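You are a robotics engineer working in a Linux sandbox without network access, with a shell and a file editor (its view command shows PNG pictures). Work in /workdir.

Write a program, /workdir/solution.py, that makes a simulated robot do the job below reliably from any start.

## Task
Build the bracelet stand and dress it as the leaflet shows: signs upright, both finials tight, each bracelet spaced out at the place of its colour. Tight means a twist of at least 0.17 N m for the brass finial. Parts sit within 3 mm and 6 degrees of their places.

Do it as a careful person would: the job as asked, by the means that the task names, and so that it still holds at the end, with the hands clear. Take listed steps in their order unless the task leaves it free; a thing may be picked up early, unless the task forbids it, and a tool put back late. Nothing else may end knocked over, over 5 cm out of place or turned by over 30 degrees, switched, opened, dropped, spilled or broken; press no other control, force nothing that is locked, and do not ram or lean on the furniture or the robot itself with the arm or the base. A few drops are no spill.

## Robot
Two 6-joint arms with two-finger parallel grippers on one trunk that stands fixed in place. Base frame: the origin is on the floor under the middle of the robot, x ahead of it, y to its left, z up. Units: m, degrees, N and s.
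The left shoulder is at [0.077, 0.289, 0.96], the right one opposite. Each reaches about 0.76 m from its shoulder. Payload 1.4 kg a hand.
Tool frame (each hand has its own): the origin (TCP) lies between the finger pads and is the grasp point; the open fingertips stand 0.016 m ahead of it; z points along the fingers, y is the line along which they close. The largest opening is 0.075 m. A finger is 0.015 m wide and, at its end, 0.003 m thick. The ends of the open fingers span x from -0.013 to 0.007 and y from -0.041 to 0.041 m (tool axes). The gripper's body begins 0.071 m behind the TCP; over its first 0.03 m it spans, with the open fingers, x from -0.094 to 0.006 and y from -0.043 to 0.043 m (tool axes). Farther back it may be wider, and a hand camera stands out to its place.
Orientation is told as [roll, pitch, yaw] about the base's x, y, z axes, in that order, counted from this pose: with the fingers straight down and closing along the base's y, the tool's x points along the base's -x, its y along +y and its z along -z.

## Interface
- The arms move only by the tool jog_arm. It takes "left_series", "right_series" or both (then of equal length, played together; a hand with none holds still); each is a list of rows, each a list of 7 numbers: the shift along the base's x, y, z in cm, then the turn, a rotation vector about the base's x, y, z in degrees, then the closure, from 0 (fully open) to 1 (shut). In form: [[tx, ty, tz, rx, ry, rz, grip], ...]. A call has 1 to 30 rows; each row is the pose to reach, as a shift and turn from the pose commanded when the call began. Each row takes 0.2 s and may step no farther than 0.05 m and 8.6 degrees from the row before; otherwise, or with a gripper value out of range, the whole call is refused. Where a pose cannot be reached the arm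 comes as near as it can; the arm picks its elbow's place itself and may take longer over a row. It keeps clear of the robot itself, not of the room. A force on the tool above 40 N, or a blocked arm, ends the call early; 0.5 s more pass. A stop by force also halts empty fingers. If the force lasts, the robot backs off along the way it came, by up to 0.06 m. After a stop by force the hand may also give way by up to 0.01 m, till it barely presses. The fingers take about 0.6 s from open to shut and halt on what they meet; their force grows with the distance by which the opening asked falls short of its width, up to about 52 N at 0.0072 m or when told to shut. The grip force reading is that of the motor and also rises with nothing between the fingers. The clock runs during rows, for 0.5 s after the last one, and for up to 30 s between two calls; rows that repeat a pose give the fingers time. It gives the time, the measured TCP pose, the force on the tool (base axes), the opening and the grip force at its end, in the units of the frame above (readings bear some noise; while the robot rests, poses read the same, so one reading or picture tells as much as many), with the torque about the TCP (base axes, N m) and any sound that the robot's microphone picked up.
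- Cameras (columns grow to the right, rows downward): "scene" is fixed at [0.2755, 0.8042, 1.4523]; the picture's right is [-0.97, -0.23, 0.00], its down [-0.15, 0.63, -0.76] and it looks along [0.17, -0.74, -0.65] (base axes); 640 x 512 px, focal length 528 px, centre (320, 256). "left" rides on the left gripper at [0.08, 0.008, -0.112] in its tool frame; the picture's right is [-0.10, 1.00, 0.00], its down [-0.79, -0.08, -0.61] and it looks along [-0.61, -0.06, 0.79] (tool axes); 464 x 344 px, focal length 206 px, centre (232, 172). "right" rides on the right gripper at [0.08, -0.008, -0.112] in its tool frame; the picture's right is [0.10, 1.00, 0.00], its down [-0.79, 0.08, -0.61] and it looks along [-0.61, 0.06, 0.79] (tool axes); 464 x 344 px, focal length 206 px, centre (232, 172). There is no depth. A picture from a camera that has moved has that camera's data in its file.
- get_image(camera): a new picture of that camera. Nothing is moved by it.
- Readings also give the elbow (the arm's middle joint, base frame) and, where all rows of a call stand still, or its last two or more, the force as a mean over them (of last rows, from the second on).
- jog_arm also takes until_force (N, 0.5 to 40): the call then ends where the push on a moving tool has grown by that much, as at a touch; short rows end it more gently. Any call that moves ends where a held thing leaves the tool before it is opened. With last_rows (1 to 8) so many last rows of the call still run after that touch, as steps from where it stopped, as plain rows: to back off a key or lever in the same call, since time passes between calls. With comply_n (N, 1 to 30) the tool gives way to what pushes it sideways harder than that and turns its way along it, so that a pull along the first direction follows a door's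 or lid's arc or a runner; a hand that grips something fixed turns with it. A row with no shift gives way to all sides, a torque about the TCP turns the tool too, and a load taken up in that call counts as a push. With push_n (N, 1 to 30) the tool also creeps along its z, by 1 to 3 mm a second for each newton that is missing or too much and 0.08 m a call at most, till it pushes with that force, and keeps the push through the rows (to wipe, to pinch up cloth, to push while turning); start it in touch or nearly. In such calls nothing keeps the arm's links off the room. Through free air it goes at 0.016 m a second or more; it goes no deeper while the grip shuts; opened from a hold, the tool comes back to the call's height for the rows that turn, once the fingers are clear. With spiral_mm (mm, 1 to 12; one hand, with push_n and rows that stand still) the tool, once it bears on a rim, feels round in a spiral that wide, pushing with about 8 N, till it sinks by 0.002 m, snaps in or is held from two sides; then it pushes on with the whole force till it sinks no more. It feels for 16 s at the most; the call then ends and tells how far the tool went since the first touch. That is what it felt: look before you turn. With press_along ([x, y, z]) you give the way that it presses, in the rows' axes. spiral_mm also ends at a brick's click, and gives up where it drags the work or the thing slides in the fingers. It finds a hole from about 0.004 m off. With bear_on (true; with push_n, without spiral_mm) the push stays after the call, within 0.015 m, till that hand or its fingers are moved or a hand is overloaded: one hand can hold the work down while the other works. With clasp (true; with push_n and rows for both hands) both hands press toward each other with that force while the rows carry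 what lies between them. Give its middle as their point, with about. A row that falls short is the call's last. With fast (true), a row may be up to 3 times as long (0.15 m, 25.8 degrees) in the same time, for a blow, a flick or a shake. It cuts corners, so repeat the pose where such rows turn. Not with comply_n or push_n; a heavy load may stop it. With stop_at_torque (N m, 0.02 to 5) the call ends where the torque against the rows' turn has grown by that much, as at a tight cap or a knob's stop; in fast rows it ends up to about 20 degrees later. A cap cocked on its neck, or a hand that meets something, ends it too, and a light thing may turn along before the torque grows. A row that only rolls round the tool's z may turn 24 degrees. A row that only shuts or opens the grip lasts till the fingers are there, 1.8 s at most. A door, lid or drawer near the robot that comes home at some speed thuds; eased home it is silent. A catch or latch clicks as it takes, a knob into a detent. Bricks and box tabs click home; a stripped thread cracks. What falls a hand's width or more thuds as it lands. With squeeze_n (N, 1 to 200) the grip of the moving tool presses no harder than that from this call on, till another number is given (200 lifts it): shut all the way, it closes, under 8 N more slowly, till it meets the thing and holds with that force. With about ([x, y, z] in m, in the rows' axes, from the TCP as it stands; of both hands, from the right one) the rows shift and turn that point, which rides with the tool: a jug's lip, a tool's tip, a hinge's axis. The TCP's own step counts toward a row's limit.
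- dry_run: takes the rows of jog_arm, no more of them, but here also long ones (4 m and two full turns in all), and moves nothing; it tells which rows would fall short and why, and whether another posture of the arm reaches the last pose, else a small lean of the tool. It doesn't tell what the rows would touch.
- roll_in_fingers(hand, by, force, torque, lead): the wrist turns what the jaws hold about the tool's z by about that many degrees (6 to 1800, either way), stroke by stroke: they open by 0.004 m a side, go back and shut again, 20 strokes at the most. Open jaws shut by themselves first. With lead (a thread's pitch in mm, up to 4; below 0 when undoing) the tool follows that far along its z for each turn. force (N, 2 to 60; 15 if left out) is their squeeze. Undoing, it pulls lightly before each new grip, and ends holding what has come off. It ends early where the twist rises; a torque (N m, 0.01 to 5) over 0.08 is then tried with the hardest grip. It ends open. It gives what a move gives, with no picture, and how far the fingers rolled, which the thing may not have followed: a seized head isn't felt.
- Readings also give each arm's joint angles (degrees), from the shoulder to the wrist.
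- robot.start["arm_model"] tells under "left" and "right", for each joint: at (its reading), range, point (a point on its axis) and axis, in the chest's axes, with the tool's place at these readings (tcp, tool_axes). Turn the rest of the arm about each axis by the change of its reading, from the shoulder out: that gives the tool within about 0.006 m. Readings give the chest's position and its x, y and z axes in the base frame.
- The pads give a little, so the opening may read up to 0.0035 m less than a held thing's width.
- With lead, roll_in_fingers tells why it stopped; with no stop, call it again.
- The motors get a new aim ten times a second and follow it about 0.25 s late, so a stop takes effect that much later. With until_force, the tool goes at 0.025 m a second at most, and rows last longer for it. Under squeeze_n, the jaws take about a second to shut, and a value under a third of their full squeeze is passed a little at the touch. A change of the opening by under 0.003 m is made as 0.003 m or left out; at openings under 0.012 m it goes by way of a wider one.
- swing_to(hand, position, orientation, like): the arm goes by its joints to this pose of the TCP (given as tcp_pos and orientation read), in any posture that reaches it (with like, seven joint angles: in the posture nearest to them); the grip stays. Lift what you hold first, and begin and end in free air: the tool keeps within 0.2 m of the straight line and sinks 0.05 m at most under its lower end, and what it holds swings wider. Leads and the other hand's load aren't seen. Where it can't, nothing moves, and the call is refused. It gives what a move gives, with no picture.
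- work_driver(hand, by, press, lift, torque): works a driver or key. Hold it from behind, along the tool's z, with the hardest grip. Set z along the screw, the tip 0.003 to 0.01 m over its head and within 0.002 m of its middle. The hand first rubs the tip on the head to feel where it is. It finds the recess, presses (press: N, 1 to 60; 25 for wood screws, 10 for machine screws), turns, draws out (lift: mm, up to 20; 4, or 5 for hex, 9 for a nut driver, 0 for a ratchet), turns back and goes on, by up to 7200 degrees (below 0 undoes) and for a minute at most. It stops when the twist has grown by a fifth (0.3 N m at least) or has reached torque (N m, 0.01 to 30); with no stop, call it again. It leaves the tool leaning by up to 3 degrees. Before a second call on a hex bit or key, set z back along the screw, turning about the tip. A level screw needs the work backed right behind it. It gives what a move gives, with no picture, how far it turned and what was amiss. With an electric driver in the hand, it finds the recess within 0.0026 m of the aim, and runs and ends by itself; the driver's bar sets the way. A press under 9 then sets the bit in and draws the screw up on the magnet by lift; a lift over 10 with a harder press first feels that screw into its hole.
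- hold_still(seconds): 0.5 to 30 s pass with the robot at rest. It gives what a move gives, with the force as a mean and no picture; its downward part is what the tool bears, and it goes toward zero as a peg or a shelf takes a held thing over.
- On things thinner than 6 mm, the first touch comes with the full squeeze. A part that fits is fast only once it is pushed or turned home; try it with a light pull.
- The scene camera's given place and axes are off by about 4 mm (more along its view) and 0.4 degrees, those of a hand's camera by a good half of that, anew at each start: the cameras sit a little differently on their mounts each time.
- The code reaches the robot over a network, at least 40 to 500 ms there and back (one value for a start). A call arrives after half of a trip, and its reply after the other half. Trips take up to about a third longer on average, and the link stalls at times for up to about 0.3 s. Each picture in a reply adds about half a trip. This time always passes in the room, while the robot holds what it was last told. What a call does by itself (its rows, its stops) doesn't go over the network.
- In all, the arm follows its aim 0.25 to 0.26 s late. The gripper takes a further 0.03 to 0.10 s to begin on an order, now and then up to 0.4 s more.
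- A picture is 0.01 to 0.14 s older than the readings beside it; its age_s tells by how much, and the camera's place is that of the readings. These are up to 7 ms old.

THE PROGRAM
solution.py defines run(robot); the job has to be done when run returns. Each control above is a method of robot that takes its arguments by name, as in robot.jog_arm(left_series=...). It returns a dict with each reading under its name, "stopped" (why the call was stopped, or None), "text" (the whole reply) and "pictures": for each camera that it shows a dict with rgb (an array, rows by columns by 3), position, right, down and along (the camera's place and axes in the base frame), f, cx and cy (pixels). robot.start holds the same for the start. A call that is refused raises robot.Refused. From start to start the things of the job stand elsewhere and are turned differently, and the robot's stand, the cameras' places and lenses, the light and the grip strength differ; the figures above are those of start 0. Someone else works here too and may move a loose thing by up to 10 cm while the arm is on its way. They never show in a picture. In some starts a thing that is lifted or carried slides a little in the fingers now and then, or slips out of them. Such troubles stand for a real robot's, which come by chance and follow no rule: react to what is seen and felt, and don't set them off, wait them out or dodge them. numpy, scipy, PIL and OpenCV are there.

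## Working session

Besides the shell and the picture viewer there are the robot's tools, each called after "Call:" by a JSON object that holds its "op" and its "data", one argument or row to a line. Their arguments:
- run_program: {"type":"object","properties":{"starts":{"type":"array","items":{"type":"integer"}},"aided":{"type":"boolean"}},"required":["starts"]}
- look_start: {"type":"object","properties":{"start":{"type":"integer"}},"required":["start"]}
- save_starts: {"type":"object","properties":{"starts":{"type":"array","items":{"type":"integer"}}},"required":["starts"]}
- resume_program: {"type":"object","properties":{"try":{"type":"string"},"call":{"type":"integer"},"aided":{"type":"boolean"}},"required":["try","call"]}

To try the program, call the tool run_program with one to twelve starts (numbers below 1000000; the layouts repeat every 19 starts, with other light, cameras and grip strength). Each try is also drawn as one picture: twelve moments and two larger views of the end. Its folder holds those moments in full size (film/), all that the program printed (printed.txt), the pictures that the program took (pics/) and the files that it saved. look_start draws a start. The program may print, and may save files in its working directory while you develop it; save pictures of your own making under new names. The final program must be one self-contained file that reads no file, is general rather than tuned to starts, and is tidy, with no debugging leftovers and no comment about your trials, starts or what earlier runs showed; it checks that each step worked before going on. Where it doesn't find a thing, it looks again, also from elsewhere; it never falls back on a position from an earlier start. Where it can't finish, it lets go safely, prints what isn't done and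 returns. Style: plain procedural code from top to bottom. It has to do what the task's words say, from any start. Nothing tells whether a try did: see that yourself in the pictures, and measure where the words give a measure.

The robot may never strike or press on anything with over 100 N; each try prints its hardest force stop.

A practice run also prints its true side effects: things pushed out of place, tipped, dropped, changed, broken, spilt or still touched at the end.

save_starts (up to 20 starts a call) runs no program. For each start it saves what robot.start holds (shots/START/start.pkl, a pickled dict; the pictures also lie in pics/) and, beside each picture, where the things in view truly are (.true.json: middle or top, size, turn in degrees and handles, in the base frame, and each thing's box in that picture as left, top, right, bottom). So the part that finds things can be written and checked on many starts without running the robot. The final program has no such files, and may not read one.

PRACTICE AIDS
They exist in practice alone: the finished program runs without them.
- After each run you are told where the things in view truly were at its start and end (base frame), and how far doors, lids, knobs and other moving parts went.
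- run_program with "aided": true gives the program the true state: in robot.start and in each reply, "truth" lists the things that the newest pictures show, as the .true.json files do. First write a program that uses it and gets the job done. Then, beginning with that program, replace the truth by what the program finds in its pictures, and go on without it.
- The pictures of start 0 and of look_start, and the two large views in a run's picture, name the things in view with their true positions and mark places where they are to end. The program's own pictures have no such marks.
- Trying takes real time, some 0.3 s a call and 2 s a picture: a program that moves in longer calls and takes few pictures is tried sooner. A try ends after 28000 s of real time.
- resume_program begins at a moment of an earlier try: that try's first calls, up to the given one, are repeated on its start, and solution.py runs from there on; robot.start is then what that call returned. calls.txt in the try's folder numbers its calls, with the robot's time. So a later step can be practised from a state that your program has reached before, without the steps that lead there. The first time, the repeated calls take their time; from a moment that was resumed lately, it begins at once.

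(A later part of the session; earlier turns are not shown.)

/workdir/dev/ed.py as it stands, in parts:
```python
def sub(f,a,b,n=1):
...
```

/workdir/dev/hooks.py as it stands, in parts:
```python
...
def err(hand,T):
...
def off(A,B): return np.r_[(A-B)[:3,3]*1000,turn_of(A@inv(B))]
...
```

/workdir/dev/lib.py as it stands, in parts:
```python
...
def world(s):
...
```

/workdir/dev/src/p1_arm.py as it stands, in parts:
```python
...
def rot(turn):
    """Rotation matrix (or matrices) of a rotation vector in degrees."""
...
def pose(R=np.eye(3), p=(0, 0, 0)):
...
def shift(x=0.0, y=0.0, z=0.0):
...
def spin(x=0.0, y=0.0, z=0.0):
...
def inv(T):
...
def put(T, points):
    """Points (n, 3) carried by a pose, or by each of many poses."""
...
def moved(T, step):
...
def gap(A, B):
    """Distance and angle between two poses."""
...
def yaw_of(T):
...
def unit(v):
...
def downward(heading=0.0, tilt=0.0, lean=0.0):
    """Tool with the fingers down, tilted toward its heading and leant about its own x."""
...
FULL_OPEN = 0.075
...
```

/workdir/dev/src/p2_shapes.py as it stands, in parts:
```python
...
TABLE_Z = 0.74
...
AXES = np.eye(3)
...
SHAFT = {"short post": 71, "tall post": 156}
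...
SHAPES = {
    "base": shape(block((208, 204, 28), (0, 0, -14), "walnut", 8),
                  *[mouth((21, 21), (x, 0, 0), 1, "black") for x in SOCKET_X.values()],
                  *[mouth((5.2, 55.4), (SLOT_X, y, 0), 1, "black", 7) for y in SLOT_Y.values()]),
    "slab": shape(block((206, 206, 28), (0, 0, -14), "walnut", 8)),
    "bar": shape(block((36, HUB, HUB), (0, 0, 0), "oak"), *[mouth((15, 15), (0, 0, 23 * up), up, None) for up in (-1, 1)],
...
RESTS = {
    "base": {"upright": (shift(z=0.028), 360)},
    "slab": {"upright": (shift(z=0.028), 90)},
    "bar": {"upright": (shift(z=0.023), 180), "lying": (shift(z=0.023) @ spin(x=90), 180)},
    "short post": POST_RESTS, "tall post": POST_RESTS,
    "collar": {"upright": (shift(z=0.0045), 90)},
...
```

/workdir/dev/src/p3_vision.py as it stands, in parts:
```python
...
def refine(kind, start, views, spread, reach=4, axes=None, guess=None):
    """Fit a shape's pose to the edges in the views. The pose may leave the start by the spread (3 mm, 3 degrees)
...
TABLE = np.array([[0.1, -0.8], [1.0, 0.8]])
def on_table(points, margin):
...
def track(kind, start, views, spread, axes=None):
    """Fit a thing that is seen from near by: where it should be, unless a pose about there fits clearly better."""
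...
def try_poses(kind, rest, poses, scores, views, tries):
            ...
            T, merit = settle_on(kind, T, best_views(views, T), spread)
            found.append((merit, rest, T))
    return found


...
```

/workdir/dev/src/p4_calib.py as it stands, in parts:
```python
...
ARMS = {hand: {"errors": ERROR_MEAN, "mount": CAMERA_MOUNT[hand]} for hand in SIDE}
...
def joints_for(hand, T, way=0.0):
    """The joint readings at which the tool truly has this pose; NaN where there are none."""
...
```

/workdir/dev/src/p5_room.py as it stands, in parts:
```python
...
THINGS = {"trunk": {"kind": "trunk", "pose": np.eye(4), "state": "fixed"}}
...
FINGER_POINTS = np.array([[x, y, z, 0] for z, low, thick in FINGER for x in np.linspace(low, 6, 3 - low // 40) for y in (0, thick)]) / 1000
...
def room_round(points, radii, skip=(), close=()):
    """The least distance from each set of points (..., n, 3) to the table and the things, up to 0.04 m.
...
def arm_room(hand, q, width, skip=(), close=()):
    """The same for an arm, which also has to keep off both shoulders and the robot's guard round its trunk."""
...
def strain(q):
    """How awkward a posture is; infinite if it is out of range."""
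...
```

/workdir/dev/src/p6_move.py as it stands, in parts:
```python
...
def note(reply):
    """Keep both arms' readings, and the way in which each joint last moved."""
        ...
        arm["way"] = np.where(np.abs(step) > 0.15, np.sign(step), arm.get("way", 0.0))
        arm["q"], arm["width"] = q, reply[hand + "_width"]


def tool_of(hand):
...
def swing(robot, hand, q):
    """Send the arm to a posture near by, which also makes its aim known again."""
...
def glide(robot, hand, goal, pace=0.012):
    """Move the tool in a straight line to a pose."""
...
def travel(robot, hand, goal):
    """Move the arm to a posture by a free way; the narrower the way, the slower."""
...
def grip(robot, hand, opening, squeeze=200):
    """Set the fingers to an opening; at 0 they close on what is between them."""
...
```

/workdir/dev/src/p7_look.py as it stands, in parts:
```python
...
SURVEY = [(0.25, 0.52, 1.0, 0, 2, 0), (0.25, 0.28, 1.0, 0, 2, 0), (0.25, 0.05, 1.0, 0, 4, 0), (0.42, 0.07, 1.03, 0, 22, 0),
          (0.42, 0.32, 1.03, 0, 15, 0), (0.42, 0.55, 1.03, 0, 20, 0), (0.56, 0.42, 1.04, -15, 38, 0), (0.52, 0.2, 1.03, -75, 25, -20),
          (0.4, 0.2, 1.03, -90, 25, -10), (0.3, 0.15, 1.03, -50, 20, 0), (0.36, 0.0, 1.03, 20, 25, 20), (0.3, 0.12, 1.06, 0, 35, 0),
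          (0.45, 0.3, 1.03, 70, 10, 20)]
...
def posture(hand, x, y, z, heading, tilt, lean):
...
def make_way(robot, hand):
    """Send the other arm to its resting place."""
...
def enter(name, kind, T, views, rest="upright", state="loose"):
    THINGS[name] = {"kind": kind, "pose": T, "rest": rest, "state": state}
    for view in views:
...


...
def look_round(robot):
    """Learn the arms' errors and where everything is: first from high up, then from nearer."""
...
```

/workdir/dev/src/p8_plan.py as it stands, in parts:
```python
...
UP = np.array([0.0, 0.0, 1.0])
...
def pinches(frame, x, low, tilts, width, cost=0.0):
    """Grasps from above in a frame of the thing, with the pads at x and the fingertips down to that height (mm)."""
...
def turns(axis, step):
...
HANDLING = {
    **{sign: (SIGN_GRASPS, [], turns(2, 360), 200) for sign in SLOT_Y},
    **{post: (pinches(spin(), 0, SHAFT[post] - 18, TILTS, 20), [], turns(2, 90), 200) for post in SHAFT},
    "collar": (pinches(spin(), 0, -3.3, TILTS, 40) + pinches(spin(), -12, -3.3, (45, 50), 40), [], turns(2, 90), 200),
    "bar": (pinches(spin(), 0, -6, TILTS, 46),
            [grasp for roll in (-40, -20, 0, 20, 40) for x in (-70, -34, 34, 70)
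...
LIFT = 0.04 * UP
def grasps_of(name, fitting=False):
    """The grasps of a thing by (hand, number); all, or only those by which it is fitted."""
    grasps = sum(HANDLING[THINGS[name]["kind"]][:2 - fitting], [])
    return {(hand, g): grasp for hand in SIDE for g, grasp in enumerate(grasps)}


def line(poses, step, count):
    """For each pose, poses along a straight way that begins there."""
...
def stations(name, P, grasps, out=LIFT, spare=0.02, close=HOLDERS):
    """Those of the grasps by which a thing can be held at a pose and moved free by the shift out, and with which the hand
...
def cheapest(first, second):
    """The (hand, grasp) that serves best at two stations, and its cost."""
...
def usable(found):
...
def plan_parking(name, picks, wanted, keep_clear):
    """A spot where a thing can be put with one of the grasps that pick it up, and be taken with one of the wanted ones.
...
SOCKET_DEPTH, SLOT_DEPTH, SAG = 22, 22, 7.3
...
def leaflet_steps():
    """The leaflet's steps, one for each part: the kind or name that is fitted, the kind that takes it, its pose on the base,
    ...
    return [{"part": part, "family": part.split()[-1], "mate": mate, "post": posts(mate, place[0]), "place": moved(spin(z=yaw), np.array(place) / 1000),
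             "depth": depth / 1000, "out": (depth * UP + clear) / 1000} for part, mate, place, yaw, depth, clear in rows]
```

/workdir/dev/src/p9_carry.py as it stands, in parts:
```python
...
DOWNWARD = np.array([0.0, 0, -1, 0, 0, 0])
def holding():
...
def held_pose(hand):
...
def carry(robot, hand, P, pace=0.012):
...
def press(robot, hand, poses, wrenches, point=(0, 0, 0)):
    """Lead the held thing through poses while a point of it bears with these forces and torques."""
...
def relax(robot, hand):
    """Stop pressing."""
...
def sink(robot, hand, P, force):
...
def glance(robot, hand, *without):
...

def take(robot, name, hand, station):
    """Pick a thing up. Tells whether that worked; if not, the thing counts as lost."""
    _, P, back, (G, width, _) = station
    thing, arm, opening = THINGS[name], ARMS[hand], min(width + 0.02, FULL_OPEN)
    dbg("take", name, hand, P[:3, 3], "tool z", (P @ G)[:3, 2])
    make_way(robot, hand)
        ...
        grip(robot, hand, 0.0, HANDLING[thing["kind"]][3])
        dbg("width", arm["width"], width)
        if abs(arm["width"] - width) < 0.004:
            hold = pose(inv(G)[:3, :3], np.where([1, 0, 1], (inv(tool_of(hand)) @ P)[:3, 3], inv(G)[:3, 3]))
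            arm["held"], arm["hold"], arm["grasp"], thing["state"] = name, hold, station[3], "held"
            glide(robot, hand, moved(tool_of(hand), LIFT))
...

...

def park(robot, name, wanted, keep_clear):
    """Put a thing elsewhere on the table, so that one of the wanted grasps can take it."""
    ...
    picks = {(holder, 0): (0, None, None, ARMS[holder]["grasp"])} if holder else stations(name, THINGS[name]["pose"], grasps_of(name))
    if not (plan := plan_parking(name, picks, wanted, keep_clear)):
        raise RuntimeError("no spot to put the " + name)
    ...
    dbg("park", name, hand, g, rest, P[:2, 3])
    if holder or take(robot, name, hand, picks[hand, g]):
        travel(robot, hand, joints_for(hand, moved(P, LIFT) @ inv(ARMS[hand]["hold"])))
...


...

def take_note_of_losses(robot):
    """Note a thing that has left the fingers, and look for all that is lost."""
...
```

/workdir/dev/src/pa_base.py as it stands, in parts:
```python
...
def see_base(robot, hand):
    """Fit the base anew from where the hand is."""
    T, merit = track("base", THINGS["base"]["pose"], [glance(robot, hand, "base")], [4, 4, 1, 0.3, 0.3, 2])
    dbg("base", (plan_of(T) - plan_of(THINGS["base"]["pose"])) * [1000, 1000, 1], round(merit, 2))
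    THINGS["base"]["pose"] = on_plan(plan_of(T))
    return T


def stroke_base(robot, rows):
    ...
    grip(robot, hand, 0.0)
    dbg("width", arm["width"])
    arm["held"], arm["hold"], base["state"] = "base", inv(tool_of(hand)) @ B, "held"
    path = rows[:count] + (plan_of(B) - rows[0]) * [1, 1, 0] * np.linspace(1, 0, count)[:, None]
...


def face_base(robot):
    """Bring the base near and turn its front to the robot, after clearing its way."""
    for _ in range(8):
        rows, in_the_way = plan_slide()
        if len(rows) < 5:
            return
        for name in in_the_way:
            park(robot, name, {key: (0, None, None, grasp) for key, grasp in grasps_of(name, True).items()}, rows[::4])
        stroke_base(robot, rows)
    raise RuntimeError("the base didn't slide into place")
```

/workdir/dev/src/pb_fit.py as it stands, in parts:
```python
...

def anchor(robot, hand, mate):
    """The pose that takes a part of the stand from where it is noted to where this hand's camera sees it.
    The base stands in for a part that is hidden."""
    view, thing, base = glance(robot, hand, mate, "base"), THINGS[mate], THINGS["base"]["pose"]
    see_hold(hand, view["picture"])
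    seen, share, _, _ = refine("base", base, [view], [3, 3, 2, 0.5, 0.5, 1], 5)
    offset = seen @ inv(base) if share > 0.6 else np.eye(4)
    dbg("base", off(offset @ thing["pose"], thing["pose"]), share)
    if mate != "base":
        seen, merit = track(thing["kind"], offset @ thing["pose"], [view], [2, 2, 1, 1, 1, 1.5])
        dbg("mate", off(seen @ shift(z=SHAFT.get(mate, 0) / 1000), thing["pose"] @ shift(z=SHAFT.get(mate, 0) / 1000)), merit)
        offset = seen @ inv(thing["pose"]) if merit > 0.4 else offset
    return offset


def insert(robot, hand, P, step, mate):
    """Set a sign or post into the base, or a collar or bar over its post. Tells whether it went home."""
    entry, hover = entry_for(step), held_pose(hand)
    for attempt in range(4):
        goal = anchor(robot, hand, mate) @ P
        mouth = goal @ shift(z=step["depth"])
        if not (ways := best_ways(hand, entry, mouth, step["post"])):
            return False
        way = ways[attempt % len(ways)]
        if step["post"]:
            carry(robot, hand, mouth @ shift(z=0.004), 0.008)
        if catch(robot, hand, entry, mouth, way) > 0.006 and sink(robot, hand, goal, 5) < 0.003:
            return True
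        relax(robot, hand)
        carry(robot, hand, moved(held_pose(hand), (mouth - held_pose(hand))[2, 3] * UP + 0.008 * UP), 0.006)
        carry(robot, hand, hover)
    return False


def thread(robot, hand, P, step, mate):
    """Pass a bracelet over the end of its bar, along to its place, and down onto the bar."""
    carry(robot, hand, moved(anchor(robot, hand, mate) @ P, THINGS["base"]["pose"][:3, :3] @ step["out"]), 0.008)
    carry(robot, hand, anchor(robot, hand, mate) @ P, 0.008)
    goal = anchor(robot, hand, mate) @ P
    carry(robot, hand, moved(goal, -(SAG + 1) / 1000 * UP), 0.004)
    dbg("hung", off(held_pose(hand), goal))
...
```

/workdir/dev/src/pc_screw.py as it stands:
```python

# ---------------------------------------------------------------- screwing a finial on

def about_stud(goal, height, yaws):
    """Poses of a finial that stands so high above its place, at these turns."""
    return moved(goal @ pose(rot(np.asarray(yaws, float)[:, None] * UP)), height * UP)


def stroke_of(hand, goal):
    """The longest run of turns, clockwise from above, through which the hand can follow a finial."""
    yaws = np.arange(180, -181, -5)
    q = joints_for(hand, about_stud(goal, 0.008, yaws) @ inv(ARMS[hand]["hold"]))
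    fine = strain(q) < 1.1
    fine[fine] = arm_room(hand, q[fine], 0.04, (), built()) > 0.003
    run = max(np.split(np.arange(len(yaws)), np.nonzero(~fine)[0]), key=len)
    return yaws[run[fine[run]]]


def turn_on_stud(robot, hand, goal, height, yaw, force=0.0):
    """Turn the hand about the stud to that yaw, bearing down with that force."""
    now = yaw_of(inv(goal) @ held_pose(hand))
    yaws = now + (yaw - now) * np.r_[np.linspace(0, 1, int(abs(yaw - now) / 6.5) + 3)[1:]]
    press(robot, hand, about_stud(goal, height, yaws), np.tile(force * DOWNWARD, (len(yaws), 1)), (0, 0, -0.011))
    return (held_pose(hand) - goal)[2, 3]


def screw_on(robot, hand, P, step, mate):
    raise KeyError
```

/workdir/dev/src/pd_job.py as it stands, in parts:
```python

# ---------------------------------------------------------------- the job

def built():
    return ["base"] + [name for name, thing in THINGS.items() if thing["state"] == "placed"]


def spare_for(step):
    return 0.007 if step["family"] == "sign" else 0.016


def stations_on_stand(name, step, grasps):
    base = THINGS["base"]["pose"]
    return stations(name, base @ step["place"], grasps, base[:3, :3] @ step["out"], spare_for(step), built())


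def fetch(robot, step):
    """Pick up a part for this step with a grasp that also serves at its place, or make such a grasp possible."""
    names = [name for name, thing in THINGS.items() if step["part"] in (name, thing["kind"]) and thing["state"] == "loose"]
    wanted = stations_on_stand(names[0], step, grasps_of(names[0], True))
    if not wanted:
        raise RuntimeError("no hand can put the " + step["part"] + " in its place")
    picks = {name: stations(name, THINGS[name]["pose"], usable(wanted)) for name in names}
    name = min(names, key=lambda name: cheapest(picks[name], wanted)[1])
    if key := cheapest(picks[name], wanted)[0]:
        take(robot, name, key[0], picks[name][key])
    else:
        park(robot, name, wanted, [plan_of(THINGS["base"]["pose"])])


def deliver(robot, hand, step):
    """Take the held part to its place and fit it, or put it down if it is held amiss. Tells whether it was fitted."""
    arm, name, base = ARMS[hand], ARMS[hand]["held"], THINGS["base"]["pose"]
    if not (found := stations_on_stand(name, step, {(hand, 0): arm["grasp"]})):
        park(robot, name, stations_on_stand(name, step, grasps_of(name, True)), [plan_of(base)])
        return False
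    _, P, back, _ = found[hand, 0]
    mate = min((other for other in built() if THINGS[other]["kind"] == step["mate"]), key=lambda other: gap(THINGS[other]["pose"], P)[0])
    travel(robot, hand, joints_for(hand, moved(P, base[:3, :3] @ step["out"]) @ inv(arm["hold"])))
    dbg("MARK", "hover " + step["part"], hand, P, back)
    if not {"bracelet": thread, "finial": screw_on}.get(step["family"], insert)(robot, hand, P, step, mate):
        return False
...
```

View /tmp/a.png

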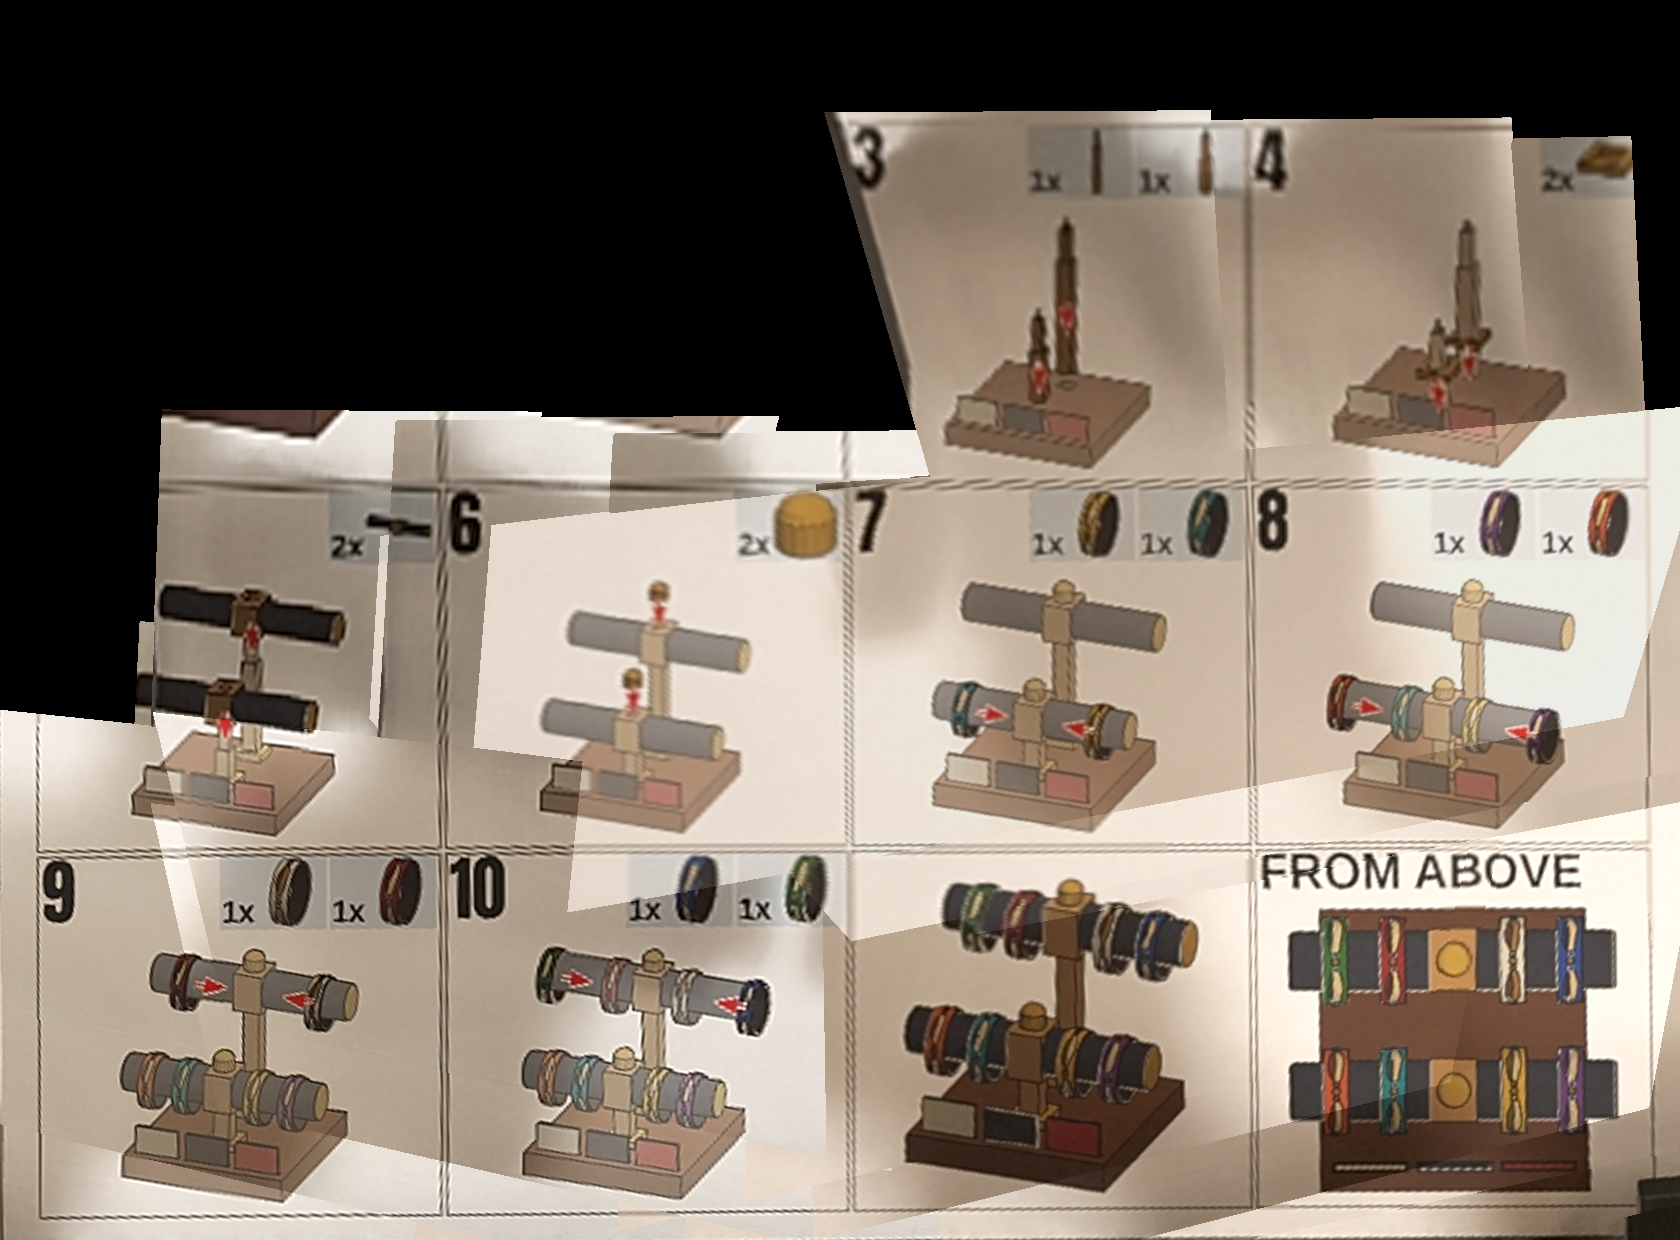

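```bash
cd /workdir/dev; export OMP_NUM_THREADS=1 OPENBLAS_NUM_THREADS=1; cat > pl6.py <<'E'
from lib import *
def dbg(*a): pass
import lib; lib.dbg=dbg
for s in eval(sys.argv[1]):
    world(s)
    for n,t in THINGS.items():
        if t['kind'] in('collar','finial'): t['pose'][2,3]=TABLE_Z+RESTS[t['kind']]['upright'][0][2,3]
    o=''
    for n,t in list(THINGS.items()):
        if t['kind'] in HANDLING and not stations(n,t['pose'],grasps_of(n)):
            p=t['pose'][:3,3]; o+=' %s %s(%d,%d,yaw %d) r=%d;'%(n,t['rest'],p[0]*1000,p[1]*1000,yaw_of(t['pose']),1000*np.hypot(p[0]-.06,abs(p[1])-.3))
    print(s,'front %.3f'%TABLE[0,0],o,flush=True)
E
(python pl6.py 'range(0,19,2)' & python pl6.py 'range(1,19,2)'; wait)
```

```text
0 front 0.292 
1 front 0.196 
2 front 0.188  collar 1 upright(692,233,yaw -18) r=635;
3 front 0.292  collar 2 upright(728,610,yaw 13) r=737;
4 front 0.188  collar 2 upright(685,288,yaw -27) r=625;
5 front 0.192 
6 front 0.252  collar 2 upright(660,467,yaw 35) r=623;
7 front 0.196 
8 front 0.244  collar 2 upright(658,247,yaw -24) r=600;
9 front 0.148 
10 front 0.248 
11 front 0.232 
12 front 0.292  collar 1 upright(756,316,yaw 36) r=697; collar 2 upright(630,508,yaw 50) r=607;
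13 front 0.244 
14 front 0.184  white bracelet lying(202,-224,yaw 29) r=161;
15 front 0.196  teal bracelet lying(211,175,yaw -45) r=196;
16 front 0.228 
17 front 0.292  collar 1 upright(668,38,yaw 4) r=662;
18 front 0.248 
```

```bash
cd /workdir; cat runs/050_start1/printed.txt | grep -v '^   T' | cut -c1-110 | tail -32; tail -40 runs/049_start1/printed.txt | cut -c1-130; cat dev/ex18.py
```

```text
  turn 30 lag 1.19 [1.0 2.4 -1.1 -0.2 -0.1 31.2] 0.250  0.0245 18.5
  turn 10 lag 0.49 [1.3 1.6 -0.9 -0.3 -0.2 10.5] 0.110  0.024 15.8
  turn -10 lag 0.53 [0.8 1.1 -1.1 -0.3 -0.5 -9.5] 0.080  0.0245 18.5
  turn -30 lag 0.88 [1.4 1.2 -0.6 -0.3 -0.8 -29.1] 0.170  0.0245 18.6
grip 28 [-0.9 2.0 -0.0 0.1 0.6 60.0] -0.010  0.0243 26.9
  turn 50 lag 1.04 [0.8 2.5 -0.7 -0.2 0.0 51.0] 0.110  0.0243 26.5
  turn 40 lag 0.61 [0.4 1.6 -0.8 0.1 -0.0 40.6] 0.140  0.024 24.0
  turn 30 lag 1.92 [0.9 2.8 -1.0 -0.3 -0.6 31.9] 0.330  0.024 24.0
  turn 10 lag 0.03 [1.3 1.6 -0.8 -0.1 -0.3 10.0] 0.020  0.024 23.7
  turn -10 lag 1.16 [1.0 -0.0 -1.0 -0.5 -0.6 -8.8] 0.210  0.0245 26.6
  turn -30 lag 1.78 [2.6 1.8 0.0 -0.3 -0.8 -28.2] 0.340  0.024 23.8
grip 36 [-0.7 2.4 0.1 -0.2 0.4 59.9] 0.000  0.024 31.9
  turn 50 lag 1.53 [0.8 2.4 -0.5 -0.2 -0.3 51.5] 0.260  0.0243 33.2
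  turn 40 lag 0.67 [1.0 2.0 -0.5 -0.1 -0.1 40.7] 0.170  0.024 32.0
  turn 30 lag 1.82 [1.1 2.1 -0.4 -0.4 -0.5 31.8] 0.310  0.0238 30.6
  turn 10 lag 0.69 [2.1 1.5 -0.6 -0.1 -0.4 10.7] 0.130  0.024 31.9
  turn -10 lag 1.72 [1.7 2.1 -0.5 -0.3 -0.9 -8.3] 0.270  0.0243 32.6
  turn -30 lag 1.45 [2.5 1.3 -0.5 -0.2 -1.0 -28.5] 0.300  0.0238 30.3
grip 45 [-0.9 1.8 -0.5 0.0 0.4 59.8] -0.020  0.0238 41.3
  turn 50 lag 2.53 [0.1 1.5 -1.1 -0.3 -0.5 52.5] 0.460  0.024 42.3
  turn 40 lag 1.37 [1.5 2.1 -1.0 -0.2 -0.3 41.4] 0.240  0.024 43.6
  turn 30 lag 1.30 [1.4 1.8 -1.1 -0.2 -0.1 31.3] 0.240  0.0238 41.2
  turn 10 lag 1.62 [2.2 1.6 -1.3 -0.4 -0.7 11.6] 0.310  0.0243 43.6
  turn -10 lag 2.89 [2.8 1.7 -0.8 -0.3 -1.0 -7.1] 0.500  0.0238 41.6
  turn -30 lag 0.55 [1.7 1.3 -0.5 0.0 -0.9 -29.4] 0.100  0.0238 41.7
grip 200 [-0.7 1.8 -0.4 -0.1 0.4 59.9] 0.010  0.0235 54.4
  turn 50 lag 2.81 [0.7 1.5 -1.1 -0.5 -0.2 52.8] 0.530  0.0235 53.8
  turn 40 lag 3.04 [1.3 2.7 -1.0 -0.3 -0.3 43.0] 0.550  0.024 53.8
  turn 30 lag 1.42 [1.8 2.7 -0.9 -0.1 -0.4 31.4] 0.270  0.024 54.2
  turn 10 lag 3.15 [2.2 2.2 -1.1 -0.5 -0.8 13.2] 0.560  0.024 54.3
  turn -10 lag 1.89 [2.0 1.8 -1.1 -0.2 -0.7 -8.1] 0.360  0.0235 53.3
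  turn -30 lag 1.41 [1.0 1.1 -0.8 -0.2 -0.8 -28.6] 0.260  0.024 54.0
turn -55 lag 0.21 [1.1 1.6 1.5 0.5 -1.0 -54.8] 0.070  0.0245
turn -105 lag 0.16 [1.7 1.3 1.5 0.6 -1.6 -104.8] 0.040  0.0245
  SEE 2.19 -0.01 0.19 0.3
  @ open 67
grip [-1.8 0.8 1.0 -0.2 0.9 109.7] -0.010  0.0245
turn 55 lag 0.35 [0.2 2.0 0.7 0.2 0.3 55.3] 0.090  0.0245
turn 0 lag 0.27 [1.2 1.8 0.6 0.2 -0.2 0.3] 0.050  0.0245
turn -55 lag 0.28 [2.2 0.9 0.9 0.4 -0.9 -54.7] 0.040  0.0245
turn -105 lag 0.09 [1.7 0.1 0.6 0.7 -1.6 -104.9] 0.040  0.0245
  SEE 6.09 0.01 0.13 -0.4
  @ open 77
grip [-1.5 1.1 0.6 -0.1 1.1 109.9] 0.040  0.0245
turn 55 lag 0.28 [0.1 2.4 0.4 -0.0 0.4 55.3] 0.030  0.0245
turn 0 lag 0.34 [1.1 2.0 0.3 0.3 -0.4 0.3] 0.060  0.0245
turn -55 lag 0.02 [1.8 1.1 0.4 0.6 -1.1 -55.0] 0.040  0.0245
turn -105 lag -0.04 [2.2 -0.1 0.0 0.6 -1.5 -105.0] 0.000  0.0245
  SEE 5.90 0.02 -0.01 -1.0
  @ open 87
grip [-0.2 1.6 -0.2 -0.2 1.0 109.8] 0.020  0.0245
turn 55 lag 0.37 [0.3 1.7 -0.5 0.1 0.1 55.4] 0.050  0.0245
turn 0 lag 0.20 [1.3 1.0 -0.5 -0.0 -0.2 0.2] 0.080  0.0245
turn -55 lag 0.29 [1.3 1.2 -0.6 0.1 -1.0 -54.7] 0.050  0.0245
turn -105 lag 0.13 [1.3 0.3 -0.7 0.5 -1.5 -104.9] 0.050  0.0245
  SEE -0.40 0.01 0.01 0.9
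  @ open 97
grip [-0.8 1.6 -0.2 -0.4 1.0 109.9] -0.020  0.0243
turn 55 lag 0.42 [0.2 2.4 -0.7 -0.1 0.6 55.4] 0.020  0.0243
turn 0 lag 0.30 [1.3 1.8 -0.8 0.2 -0.4 0.3] 0.070  0.0243
turn -55 lag 0.78 [2.3 0.5 -0.7 0.3 -1.4 -54.2] 0.180  0.0248
turn -105 lag 0.70 [1.3 0.6 -0.8 0.1 -1.6 -104.3] 0.150  0.024
  SEE -0.33 -0.00 -0.05 -0.6
  @ open 107
grip [-1.0 2.6 -1.2 -0.3 0.9 109.9] 0.010  0.024
turn 55 lag 0.94 [0.4 2.6 -1.7 -0.0 0.1 55.9] 0.120  0.0245
  @ tight 109
Traceback (most recent call last):
  File "solution.py", line 1998, in run
    if lag>.9: dbg('MARK','tight',hand,goal,z); raise KeyError
                                                ^^^^^^^^^^^^^^
KeyError
def run(robot):
    robot=spy(robot); hand,P,back=from_mark(robot); step=leaflet_steps()[len(built())-1]; arm=ARMS[hand]
    for n,t in THINGS.items():
        if t['kind']=='bar': t['pose']=moved(t['pose'],.002*UP)
    P=moved(P,.002*UP); mate=min((o for o in built() if THINGS[o]['kind']=='bar'),key=lambda o:gap(THINGS[o]['pose'],P)[0])
    def show(*a): print(*a,fmt(off(held_pose(hand),goal)),fmt(wrench(hand)[:3]),'%.3f'%wrench(hand)[5],TRUTH['reply'].get('sound') or '',arm['width'])
    try:
        goal=anchor(robot,hand,mate)@P; yaws=stroke_of(hand,goal); print(yaws[[0,-1]])
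        turn_on_stud(robot,hand,goal,.02,yaws[0]); goal=anchor(robot,hand,mate)@P
        carry(robot,hand,about_stud(goal,.013,yaws[:1])[0],.006); show('above')
        turn_on_stud(robot,hand,goal,.008,yaws[0],2); show('touch')
        z=turn_on_stud(robot,hand,goal,.008,yaws[-1],2); show('first')
        for k in range(24):
            relax(robot,hand); grip(robot,hand,.038); z=max(z,0)
            turn_on_stud(robot,hand,goal,z+.002,yaws[0]); grip(robot,hand,0,7); show('grip')
            z0=(held_pose(hand)-goal)[2,3]
            z1=turn_on_stud(robot,hand,goal,z0-.0007,yaws[-1]); show('   turned %.1f'%((z1-z0)*1000)); z-=.0006
            dbg('MARK','stroke',hand,goal,yaws)
            robot.get_image(camera=hand)
    except Exception: traceback.print_exc(limit=-2)
    dump()
```

```bash
cd /workdir/dev; cp -r src /tmp/src_bak7; cat > /tmp/e1.py <<'E'
import sys; sys.path.insert(0,'/workdir/dev')
from ed import sub
sub('p3_vision.py','''            found.append((merit, rest, T))
''','''            drop = (TABLE_Z + RESTS[kind][rest][0][2, 3] - T[2, 3]) * (kind in ("bar", "collar", "finial"))
            found.append((merit, rest, moved(T, drop * AXES[2])))
''')
sub('p6_move.py','''arm["q"], arm["width"] = q, reply[hand + "_width"]''','''arm["q"], arm["width"], arm["twist"] = q, reply[hand + "_width"], reply[hand + "_torque"][2]''')
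sub('p7_look.py','''"rest": rest, "state": state}''','''"rest": rest, "state": state, "tried": []}''')
sub('p8_plan.py','''    """The grasps of a thing by (hand, number); all, or only those by which it is fitted."""
    grasps = sum(HANDLING[THINGS[name]["kind"]][:2 - fitting], [])
    return {(hand, g): grasp for hand in SIDE for g, grasp in enumerate(grasps)}
''','''    """The grasps of a thing by (hand, number); all, or only those by which it is fitted. Those that were tried cost more."""
    grasps = sum(HANDLING[THINGS[name]["kind"]][:2 - fitting], [])
    return {(hand, g): (hold, width, price + THINGS[name]["tried"].count((hand, g)) / 2)
            for hand in SIDE for g, (hold, width, price) in enumerate(grasps)}
''')
sub('p8_plan.py','''"depth": depth / 1000, "out": (depth * UP + clear) / 1000} for''','''"depth": depth / 1000, "out": (depth * UP + clear) / 1000, "by": None, "tries": 0} for''')
sub('p9_carry.py','''def take(robot, name, hand, station):
    """Pick a thing up. Tells whether that worked; if not, the thing counts as lost."""
    _, P, back, (G, width, _) = station
    thing, arm, opening = THINGS[name], ARMS[hand], min(width + 0.02, FULL_OPEN)
''','''def take(robot, name, key, station):
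    """Pick a thing up. Tells whether that worked; if not, the thing counts as lost."""
    hand, (_, P, back, (G, width, _)) = key[0], station
    thing, arm, opening = THINGS[name], ARMS[hand], min(width + 0.02, FULL_OPEN)
    thing["tried"].append(key)
''')
sub('p9_carry.py','take(robot, name, hand, picks[hand, g])','take(robot, name, (hand, g), picks[hand, g])')
sub('p9_carry.py','''    if not (plan := plan_parking(''','''    if not picks:
        return rake(robot, name, keep_clear)
    if not (plan := plan_parking(''')
sub('p9_carry.py','''def park(robot''','''def hook_for(name, way):
    """Where (on the table) shut fingertips go to push a thing this way: into it if it lies open, else behind it."""
    thing = THINGS[name]
    behind = -(put(thing["pose"], SHAPES[thing["kind"]]["edges"][:, :3]) - thing["pose"][:3, 3]) @ way
    ahead = {("collar", "upright"): -0.003, ("bracelet", "lying"): 0.012}.get((thing["kind"], thing["rest"]), -behind.max() - 0.014)
    return np.r_[thing["pose"][:2, 3], TABLE_Z] + ahead * way


def plan_rake(name, keep_clear):
    """The hand and the tool's way, down, along and up, by which a thing is pushed to where it can be picked up."""
    thing, plans = THINGS[name], []
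    tools = np.array([downward(heading, tilt) @ spin(z=roll) for heading in range(-120, 121, 15)
                      for tilt in (-30, -15, 0, 15, 30, 45, 52, 58) for roll in (-105, -90, -45, 0, 45, 90, 105)])
    tips = put(tools, np.vstack([FINGER_POINTS[:6, :3], FINGER_POINTS[:6, :3] * [1, -1, 1]]))
    tools = moved(tools, np.c_[-tips.mean(1)[:, :2], 0.002 - tips[..., 2].min(1)])
    for step in [length * way for length in (0.08, 0.13) for way in turns(2, 15)[:, :3, 0]]:
        poses = line(thing["pose"], step, 8)
        points = put(poses, SHAPES[thing["kind"]]["edges"][:60, :3])
        room = room_round(points, 0.0, [name, "table"])
        if room.min() < min(room[0] - 0.002, 0.006) or not on_table(points[-1], 0.01).all() or sweep_room(keep_clear, points[-1]).min() < 0.01:
            continue
        if not (picks := stations(name, poses[-1], grasps_of(name))):
            continue
        ways = moved(tools[:, None], hook_for(name, unit(step)) + np.array([LIFT, LIFT / 2, 0 * step, step / 2, step, step + LIFT]))
        for hand in SIDE:
            q = joints_for(hand, ways)
            costs = strain(q).max(1)
            for k in np.argsort(costs)[:min(60, np.isfinite(costs).sum())]:
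                if (room := arm_room(hand, q[k], 0.0, [name], ["table"]).min()) > 0.004 and arm_room(hand, q[k, 2], 0.0) > -0.004:
                    cost = costs[k] + 60 * max(0.015 - room, 0) + min(pick[0] for pick in picks.values())
                    plans.append((cost, hand, ways[k], poses[-1]))
                    break
    if not plans:
        raise RuntimeError("the " + name + " is out of reach")
    return min(plans, key=lambda plan: plan[0])[1:]


def rake(robot, name, keep_clear):
    """Push a thing that no grasp can take to a better place, where it is then looked for."""
    hand, tools, P = plan_rake(name, keep_clear)
    thing = THINGS[name]
    dbg("rake", name, hand, thing["pose"][:2, 3], P[:2, 3], tools[0][:3, 2])
    make_way(robot, hand)
    grip(robot, hand, 0.0)
    travel(robot, hand, joints_for(hand, tools[0]))
    seen, merit = track(thing["kind"], thing["pose"], [glance(robot, hand, name)], [2.5, 2.5, 0.7, 0.3, 0.3, 3])
    dbg("seen", off(seen, thing["pose"]), merit)
    if merit > 0.3:
        for T, lower in zip(tools[[1, 2, 4, 5]], (0, 0.002, 0.001, 0)):
            glide(robot, hand, moved(T, (seen - thing["pose"])[:3, 3] - lower * UP), 0.006)
            dbg("raking", err(hand, T))
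        thing["pose"] = P
    thing["state"] = "guessed"


def park(robot''')
s=open('/workdir/dev/src/pb_fit.py').read()
s=s[:s.index('def anchor(')]+'''def anchor(robot, hand, mate):
    """The pose that takes a part of the stand from where it is noted to where this hand's camera sees it.
    The base stands in for a part that is hidden."""
    view, thing, base = glance(robot, hand, mate, "base"), THINGS[mate], THINGS["base"]["pose"]
    if ARMS[hand]["held"]:
        see_hold(hand, view["picture"])
    seen, share, count, _ = refine("base", base, [view], [3, 3, 2, 0.5, 0.5, 1], 5)
    offset = seen @ inv(base) if share > 0.6 else np.eye(4)
    dbg("base", off(offset @ thing["pose"], thing["pose"]), share, count)
    if mate != "base":
        seen, merit = track(thing["kind"], offset @ thing["pose"], [view], [2, 2, 1, 1, 1, 1.5])
        dbg("mate", off(seen @ shift(z=SHAFT.get(mate, 0) / 1000), thing["pose"] @ shift(z=SHAFT.get(mate, 0) / 1000)), merit)
        offset = seen @ inv(thing["pose"]) if merit > 0.4 else offset
    return offset


def enter_mouth(robot, hand, goal, step):
    """Lead the held part into or over its mate, by another corner at each try. Gives how deep (m) it then is."""
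    entry, mouth = entry_for(step), goal @ shift(z=step["depth"])
    if not (ways := best_ways(hand, entry, mouth, step["post"])):
        raise RuntimeError("no room to tilt it")
    if step["post"]:
        carry(robot, hand, mouth @ shift(z=0.004), 0.008)
    return catch(robot, hand, entry, mouth, ways[step["attempt"] % len(ways)])


def insert(robot, hand, P, step, mate):
    """Set a sign or post into the base, or a collar or bar over its post. Tells whether it went home."""
    goal = anchor(robot, hand, mate) @ P
    return enter_mouth(robot, hand, goal, step) > 0.006 and sink(robot, hand, goal, 5) < 0.003


def withdraw(robot, hand, hover, out):
    """Take the held part straight off its place, and back to where it set out."""
    relax(robot, hand)
    way, now = unit(out), held_pose(hand)
    if abs(way[2]) < 0.5:
        carry(robot, hand, now := moved(now, (hover - now)[2, 3] * UP), 0.006)
    carry(robot, hand, moved(now, ((hover - now)[:3, 3] @ way) * way), 0.006)
    carry(robot, hand, hover)


def thread(robot, hand, P, step, mate):
    """Pass a bracelet over the end of its bar, along to its place, and down onto the bar. Tells whether it is at its place."""
    out = THINGS["base"]["pose"][:3, :3] @ step["out"]
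    along, bias = unit(out), 0.0
    goal = anchor(robot, hand, mate) @ P
    carry(robot, hand, moved(goal, out - 0.008 * along), 0.008)
    dbg("mouth", off(held_pose(hand), moved(goal, out)))
    carry(robot, hand, moved(goal, 0.014 * along), 0.008)
    if (held_pose(hand) - goal)[:3, 3] @ along > 0.02:
        return False
    for _ in range(6):
        goal = anchor(robot, hand, mate) @ P
        carry(robot, hand, moved(goal, -bias * along - (SAG + 1) / 1000 * UP), 0.004)
        miss = (held_pose(hand) - goal)[:3, 3] @ along
        dbg("hung", off(held_pose(hand), goal), bias * 1000)
        if abs(miss) < 0.0008:
            return True
        bias += 0.7 * miss
        carry(robot, hand, moved(goal, 0.014 * along), 0.004)
    return False
'''
open('/workdir/dev/src/pb_fit.py','w').write(s)
open('/workdir/dev/src/pc_screw.py','w').write('''

# ---------------------------------------------------------------- screwing a finial on

TURNING_GRASP = pinches(spin(), 0, -8, (35,), 24)[0][0]
THREAD_LENGTH, THREAD_PITCH = 0.0053, 0.0008
# The twist asked for, and the most that the joints' friction adds to its reading (N m).
TIGHT, TWIST_FRICTION = 0.17, 0.1


def is_fast(robot, hand):
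    """Try with a light pull whether the held part has been taken by its mate."""
    relax(robot, hand)
    start = held_pose(hand)
    carry(robot, hand, moved(start, 0.011 * UP), 0.004)
    dbg("pull", off(held_pose(hand), start))
    return (held_pose(hand) - start)[2, 3] < 0.004


def set_on_stud(robot, hand, P, step, mate):
    """Set a finial on its stud. Tells whether the thread took it; one that drops right down belongs on the other post."""
    goal, finial = anchor(robot, hand, mate) @ P, THINGS[ARMS[hand]["held"]]
    depth = enter_mouth(robot, hand, goal, step)
    height = sink(robot, hand, goal, 3) if depth > 0.002 else step["depth"]
    if is_fast(robot, hand):
        finial["turns"] = 0.0
        return True
    if height < 0.003:
        finial["misfit"] = step["post"]
    return False


def about_stud(goal, height, yaws):
    """Poses of a finial that stands so high above its place, at these turns."""
    return moved(goal @ pose(rot(np.asarray(yaws, float)[:, None] * UP)), height * UP)


def stroke_of(hand, goal, name, mate):
    """The longest run of turns, clockwise from above, through which the hand can follow a finial."""
    yaws = np.arange(180, -181, -5)
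    q = joints_for(hand, about_stud(goal, 0.0, yaws) @ TURNING_GRASP)
    fine = np.maximum(strain(q), strain(joints_for(hand, about_stud(goal, 0.045, yaws) @ TURNING_GRASP))) < 1.1
    fine[fine] = arm_room(hand, q[fine], 0.04, [name], [mate]) > 0.006
    run = max(np.split(np.arange(len(yaws)), np.nonzero(~fine)[0]), key=len)
    return yaws[run[fine[run]]]


def turn_on_stud(robot, hand, goal, turns, yaw, force=0.0):
    """Turn the hand about the stud to that yaw, bearing down with that force on a finial that has had so many turns."""
    now, height = yaw_of(inv(goal) @ held_pose(hand)), max(THREAD_LENGTH - THREAD_PITCH * turns, 0) + 0.0005
    yaws = np.linspace(now, yaw, int(abs(yaw - now) / 6.5) + 3)[1:]
    press(robot, hand, about_stud(goal, height, yaws), np.tile(force * DOWNWARD, (len(yaws), 1)), (0, 0, -0.011))


def tighten(robot, step, mate):
    """Screw a finial down, stroke by stroke, till it has twice resisted with more than the twist that is asked for."""
    finial, P = THINGS[step["by"]], THINGS["base"]["pose"] @ step["place"]
    hand, yaws = max([(hand, stroke_of(hand, P, step["by"], mate)) for hand in SIDE], key=lambda stroke: len(stroke[1]))
    if len(yaws) < 8:
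        raise RuntimeError("no room to turn it")
    arm, stops, resisted = ARMS[hand], np.linspace(yaws[0], yaws[-1], len(yaws) // 12 + 2), 0
    dbg("tighten", hand, stops)
    make_way(robot, hand)
    grip(robot, hand, 0.04)
    travel(robot, hand, joints_for(hand, about_stud(P, 0.045, stops)[0] @ TURNING_GRASP))
    goal, arm["hold"] = anchor(robot, hand, mate) @ P, inv(TURNING_GRASP)
    carry(robot, hand, about_stud(goal, THREAD_LENGTH, stops)[0], 0.006)
    while resisted < 2 and finial["turns"] < 14:
        turn_on_stud(robot, hand, goal, finial["turns"], stops[0])
        grip(robot, hand, 0.0, 45)
        if abs(arm["width"] - 0.024) > 0.004:
            raise RuntimeError("it isn't between the fingers")
        for start, stop in zip(stops, stops[1:]) if finial["turns"] > 4.5 else [stops[[0, -1]]]:
            if resisted < 2:
                finial["turns"] += (start - stop) / 360
                turn_on_stud(robot, hand, goal, finial["turns"], stop, 1)
                resisted += finial["turns"] > 5.5 and arm["twist"] > TIGHT + TWIST_FRICTION
                dbg("   turn", finial["turns"], off(held_pose(hand), about_stud(goal, 0, [stop])[0]), arm["twist"])
        relax(robot, hand)
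        grip(robot, hand, 0.04)
    glide(robot, hand, moved(tool_of(hand), LIFT))
    if resisted < 2:
        raise RuntimeError("it doesn't get tight")
''')
open('/workdir/dev/src/pd_job.py','w').write('''

# ---------------------------------------------------------------- the job

def built():
    return ["base"] + [name for name, thing in THINGS.items() if thing["state"] == "placed"]


def spare_for(step):
    return 0.007 if step["family"] == "sign" else 0.016


def mate_of(step):
    P = THINGS["base"]["pose"] @ step["place"]
    return min((name for name in built() if THINGS[name]["kind"] == step["mate"]), key=lambda name: gap(THINGS[name]["pose"], P)[0])


def stations_on_stand(name, step, grasps):
    base = THINGS["base"]["pose"]
    return stations(name, base @ step["place"], grasps, base[:3, :3] @ step["out"], spare_for(step), built())


def suits(name, step):
    thing = THINGS[name]
    return step["part"] in (name, thing["kind"]) and thing["state"] != "placed" and thing.get("misfit", "") != step["post"]


def fetch(robot, step):
    """Pick up a part for this step with a grasp that also serves at its place, or make such a grasp possible."""
    names = [name for name in THINGS if suits(name, step)]
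    wanted = {name: stations_on_stand(name, step, grasps_of(name, True)) for name in names}
    if not any(wanted.values()):
        raise RuntimeError("no hand can put it in its place")
    picks = {name: stations(name, THINGS[name]["pose"], usable(wanted[name])) for name in names}
    name = min(names, key=lambda name: cheapest(picks[name], wanted[name])[1])
    if key := cheapest(picks[name], wanted[name])[0]:
        take(robot, name, key, picks[name][key])
    else:
        park(robot, name, wanted[name], [plan_of(THINGS["base"]["pose"])])


def deliver(robot, hand, step):
    """Take the held part to its place and fit it, or put it down if it is held amiss."""
    arm, name, base = ARMS[hand], ARMS[hand]["held"], THINGS["base"]["pose"]
    found = stations_on_stand(name, step, {(hand, 0): arm["grasp"]})
    if found and suits(name, step):
        (_, P, back, _), out = found[hand, 0], base[:3, :3] @ step["out"]
        travel(robot, hand, joints_for(hand, moved(P, out) @ inv(arm["hold"])))
        dbg("MARK", "hover " + step["part"], hand, P, back)
        fit = {"bracelet": thread, "finial": set_on_stud}.get(step["family"], insert)
        for step["attempt"] in range(4):
            try:
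                fitted = fit(robot, hand, P, step, mate_of(step))
            except RuntimeError as trouble:
                if has_lost(hand):
                    raise
                print(f"{step['part']}: {trouble}")
                fitted = fit is set_on_stud and is_fast(robot, hand)
            if fitted:
                step["by"] = name
                return let_go(robot, hand, moved(P, -SAG / 1000 * (fit is thread) * UP), back, spare_for(step), "placed")
            withdraw(robot, hand, moved(P, out), out)
            if not suits(name, step):
                return
    park(robot, name, stations_on_stand(name, step, grasps_of(name, True)), [plan_of(base)])


def is_in_place(robot, step):
    """Look whether a part is where it was put."""
    name, mate = step["by"], mate_of(step)
    thing, hand = THINGS[name], min(SIDE, key=lambda hand: gap(tool_of(hand), THINGS[name]["pose"])[0])
    P = anchor(robot, hand, mate) @ thing["pose"]
    seen, merit = track(thing["kind"], P, [glance(robot, hand, name)], [2, 2, 2, 2, 2, 2])
    dbg("CHECK", name, off(seen, P), merit)
    return True


def next_step(todo):
    """The first step that is open; of two finials, the one that is in the hand goes first."""
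    held = holding() and ARMS[holding()]["held"]
    return next((step for step in todo if step["family"] == todo[0]["family"] and held and suits(held, step) and not step["by"]), todo[0])


def advance(robot, step):
    """Do the next thing that a step needs. Tells whether the step is then done."""
    if not step["by"] and not holding():
        fetch(robot, step)
    if not step["by"] and holding():
        deliver(robot, holding(), step)
    if step["by"] and step["family"] == "finial":
        tighten(robot, step, mate_of(step))
    return bool(step["by"]) and is_in_place(robot, step)


def assemble(robot, todo):
    """Work through the steps, with further tries after any mishap; those that are done leave the list."""
    while todo and (step := next_step(todo))["tries"] < 10:
        step["tries"] += 1
        dbg("MARK", "step " + step["part"], todo)
        try:
            recover(robot)
            if advance(robot, step):
                todo[:] = [other for other in todo if other is not step]
        except (RuntimeError, robot.Refused) as trouble:
            print(f"{step['part']}: {trouble}")


def stand_clear(robot):
    """Put down what is still held, and take both arms away from the stand."""
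    recover(robot, False)
    if hand := holding():
        name = ARMS[hand]["held"]
        park(robot, name, {(hand, 0): (0, None, None, ARMS[hand]["grasp"])}, [plan_of(THINGS["base"]["pose"])])
    for hand in SIDE:
        make_way(robot, hand)


def run(robot):
    todo = leaflet_steps()
    for arm in ARMS.values():
        arm.update(grip=0.0, held=None)
    note(robot.start)
    try:
        for hand in SIDE:
            swing(robot, hand, posture(hand, *SURVEY[0]))
        look_round(robot)
        face_base(robot)
        assemble(robot, todo)
    except (RuntimeError, robot.Refused) as trouble:
        print(trouble)
    try:
        stand_clear(robot)
    except (RuntimeError, robot.Refused) as trouble:
        print(trouble)
    print("Not done: " + ", ".join(step["part"] for step in todo) if todo else "The stand is built and dressed.")
''')
s=open('/workdir/dev/src/p9_carry.py').read()
s=s[:s.index('def take_note_of_losses')]+'''def has_lost(hand):
    return ARMS[hand]["width"] < ARMS[hand]["grasp"][1] - 0.005


def recover(robot, searching=True):
    """Note a thing that has left the fingers, let go of what is gripped but not carried, and look for all that is lost."""
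    for hand, arm in ARMS.items():
        if arm["held"] == "base":
            let_go(robot, hand, on_plan(plan_of(held_pose(hand))), LIFT, 0.014, "guessed")
        elif arm["held"] and has_lost(hand):
            dbg("LOST", arm["held"], held_pose(hand)[:3, 3])
            THINGS[arm["held"]].update(pose=held_pose(hand), state="guessed")
            arm["held"] = None
        elif not arm["held"] and arm["grip"] == 1 and arm["width"] > 0.005:
            grip(robot, hand, arm["width"] + 0.016)
    for name in [name for name, thing in THINGS.items() if thing["state"] == "guessed" and searching]:
        find_again(robot, name)
'''
open('/workdir/dev/src/p9_carry.py','w').write(s)
sub('pa_base.py','''    for _ in range(8):
        rows, in_the_way = plan_slide()
        if len(rows) < 5:
            return
        for name in in_the_way:
            park(robot, name, {key: (0, None, None, grasp) for key, grasp in grasps_of(name, True).items()}, rows[::4])
        stroke_base(robot, rows)
''','''    for _ in range(20):
        dbg("MARK", "face")
        try:
            recover(robot)
            rows, in_the_way = plan_slide()
            if len(rows) < 5 and not holding():
                return
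            for name in [ARMS[holding()]["held"]] if holding() else in_the_way:
                park(robot, name, {key: (0, None, None, grasp) for key, grasp in grasps_of(name, True).items()}, rows[::4])
            if not holding() and all(thing["state"] != "guessed" for thing in THINGS.values()):
                stroke_base(robot, rows)
        except (RuntimeError, robot.Refused) as trouble:
            print(f"base: {trouble}")
''')
sub('pa_base.py','''    """Fit the base anew from where the hand is."""''','''    """Fit the base anew from where the hand is; if it isn't there, it counts as lost."""''')
sub('pa_base.py','''    THINGS["base"]["pose"] = on_plan(plan_of(T))
''','''    if merit < 0.35:
        THINGS["base"]["state"] = "guessed"
        raise RuntimeError("it isn't where it was")
    THINGS["base"]["pose"] = on_plan(plan_of(T))
''')
sub('pa_base.py','''    dbg("width", arm["width"])
''','''    dbg("width", arm["width"], width)
    if abs(arm["width"] - width) > 0.004:
        raise RuntimeError("its wall isn't between the fingers")
''')
sub('pc_screw.py','''    if is_fast(robot, hand):
        finial["turns"] = 0.0
        return True
''','''    finial["turns"] = 0.0
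    if is_fast(robot, hand):
        return True
''')
sub('pc_screw.py','''    depth = enter_mouth(robot, hand, goal, step)
    height = sink(robot, hand, goal, 3) if depth > 0.002 else step["depth"]
    finial["turns"] = 0.0
''','''    finial["turns"] = 0.0
    height = sink(robot, hand, goal, 3) if enter_mouth(robot, hand, goal, step) > 0.002 else step["depth"]
''')
E
python /tmp/e1.py; grep -h "base \[" ../runs/029_start1/printed.txt | head; grep -h "width" ../runs/029_start1/printed.txt | head; ls ../runs/029_start1; head -3 ../runs/029_start1/calls.txt
```

```text
  base [ 0.3  -0.2  -0.06] 0.82
  base [-2.09 -4.84  3.43] 0.72
  base [-0.03  1.02  0.19] 0.76
  base [-0.89 -8.01  1.37] 0.6
  width 0.0658 0.065
  width 0.0275
  width 0.0275
calls.txt
film
film.png
log.pkl
pics
printed.txt
solution.py
1 1.7 s swing_to
2 3.5 s swing_to
3 7.9 s jog_arm
```

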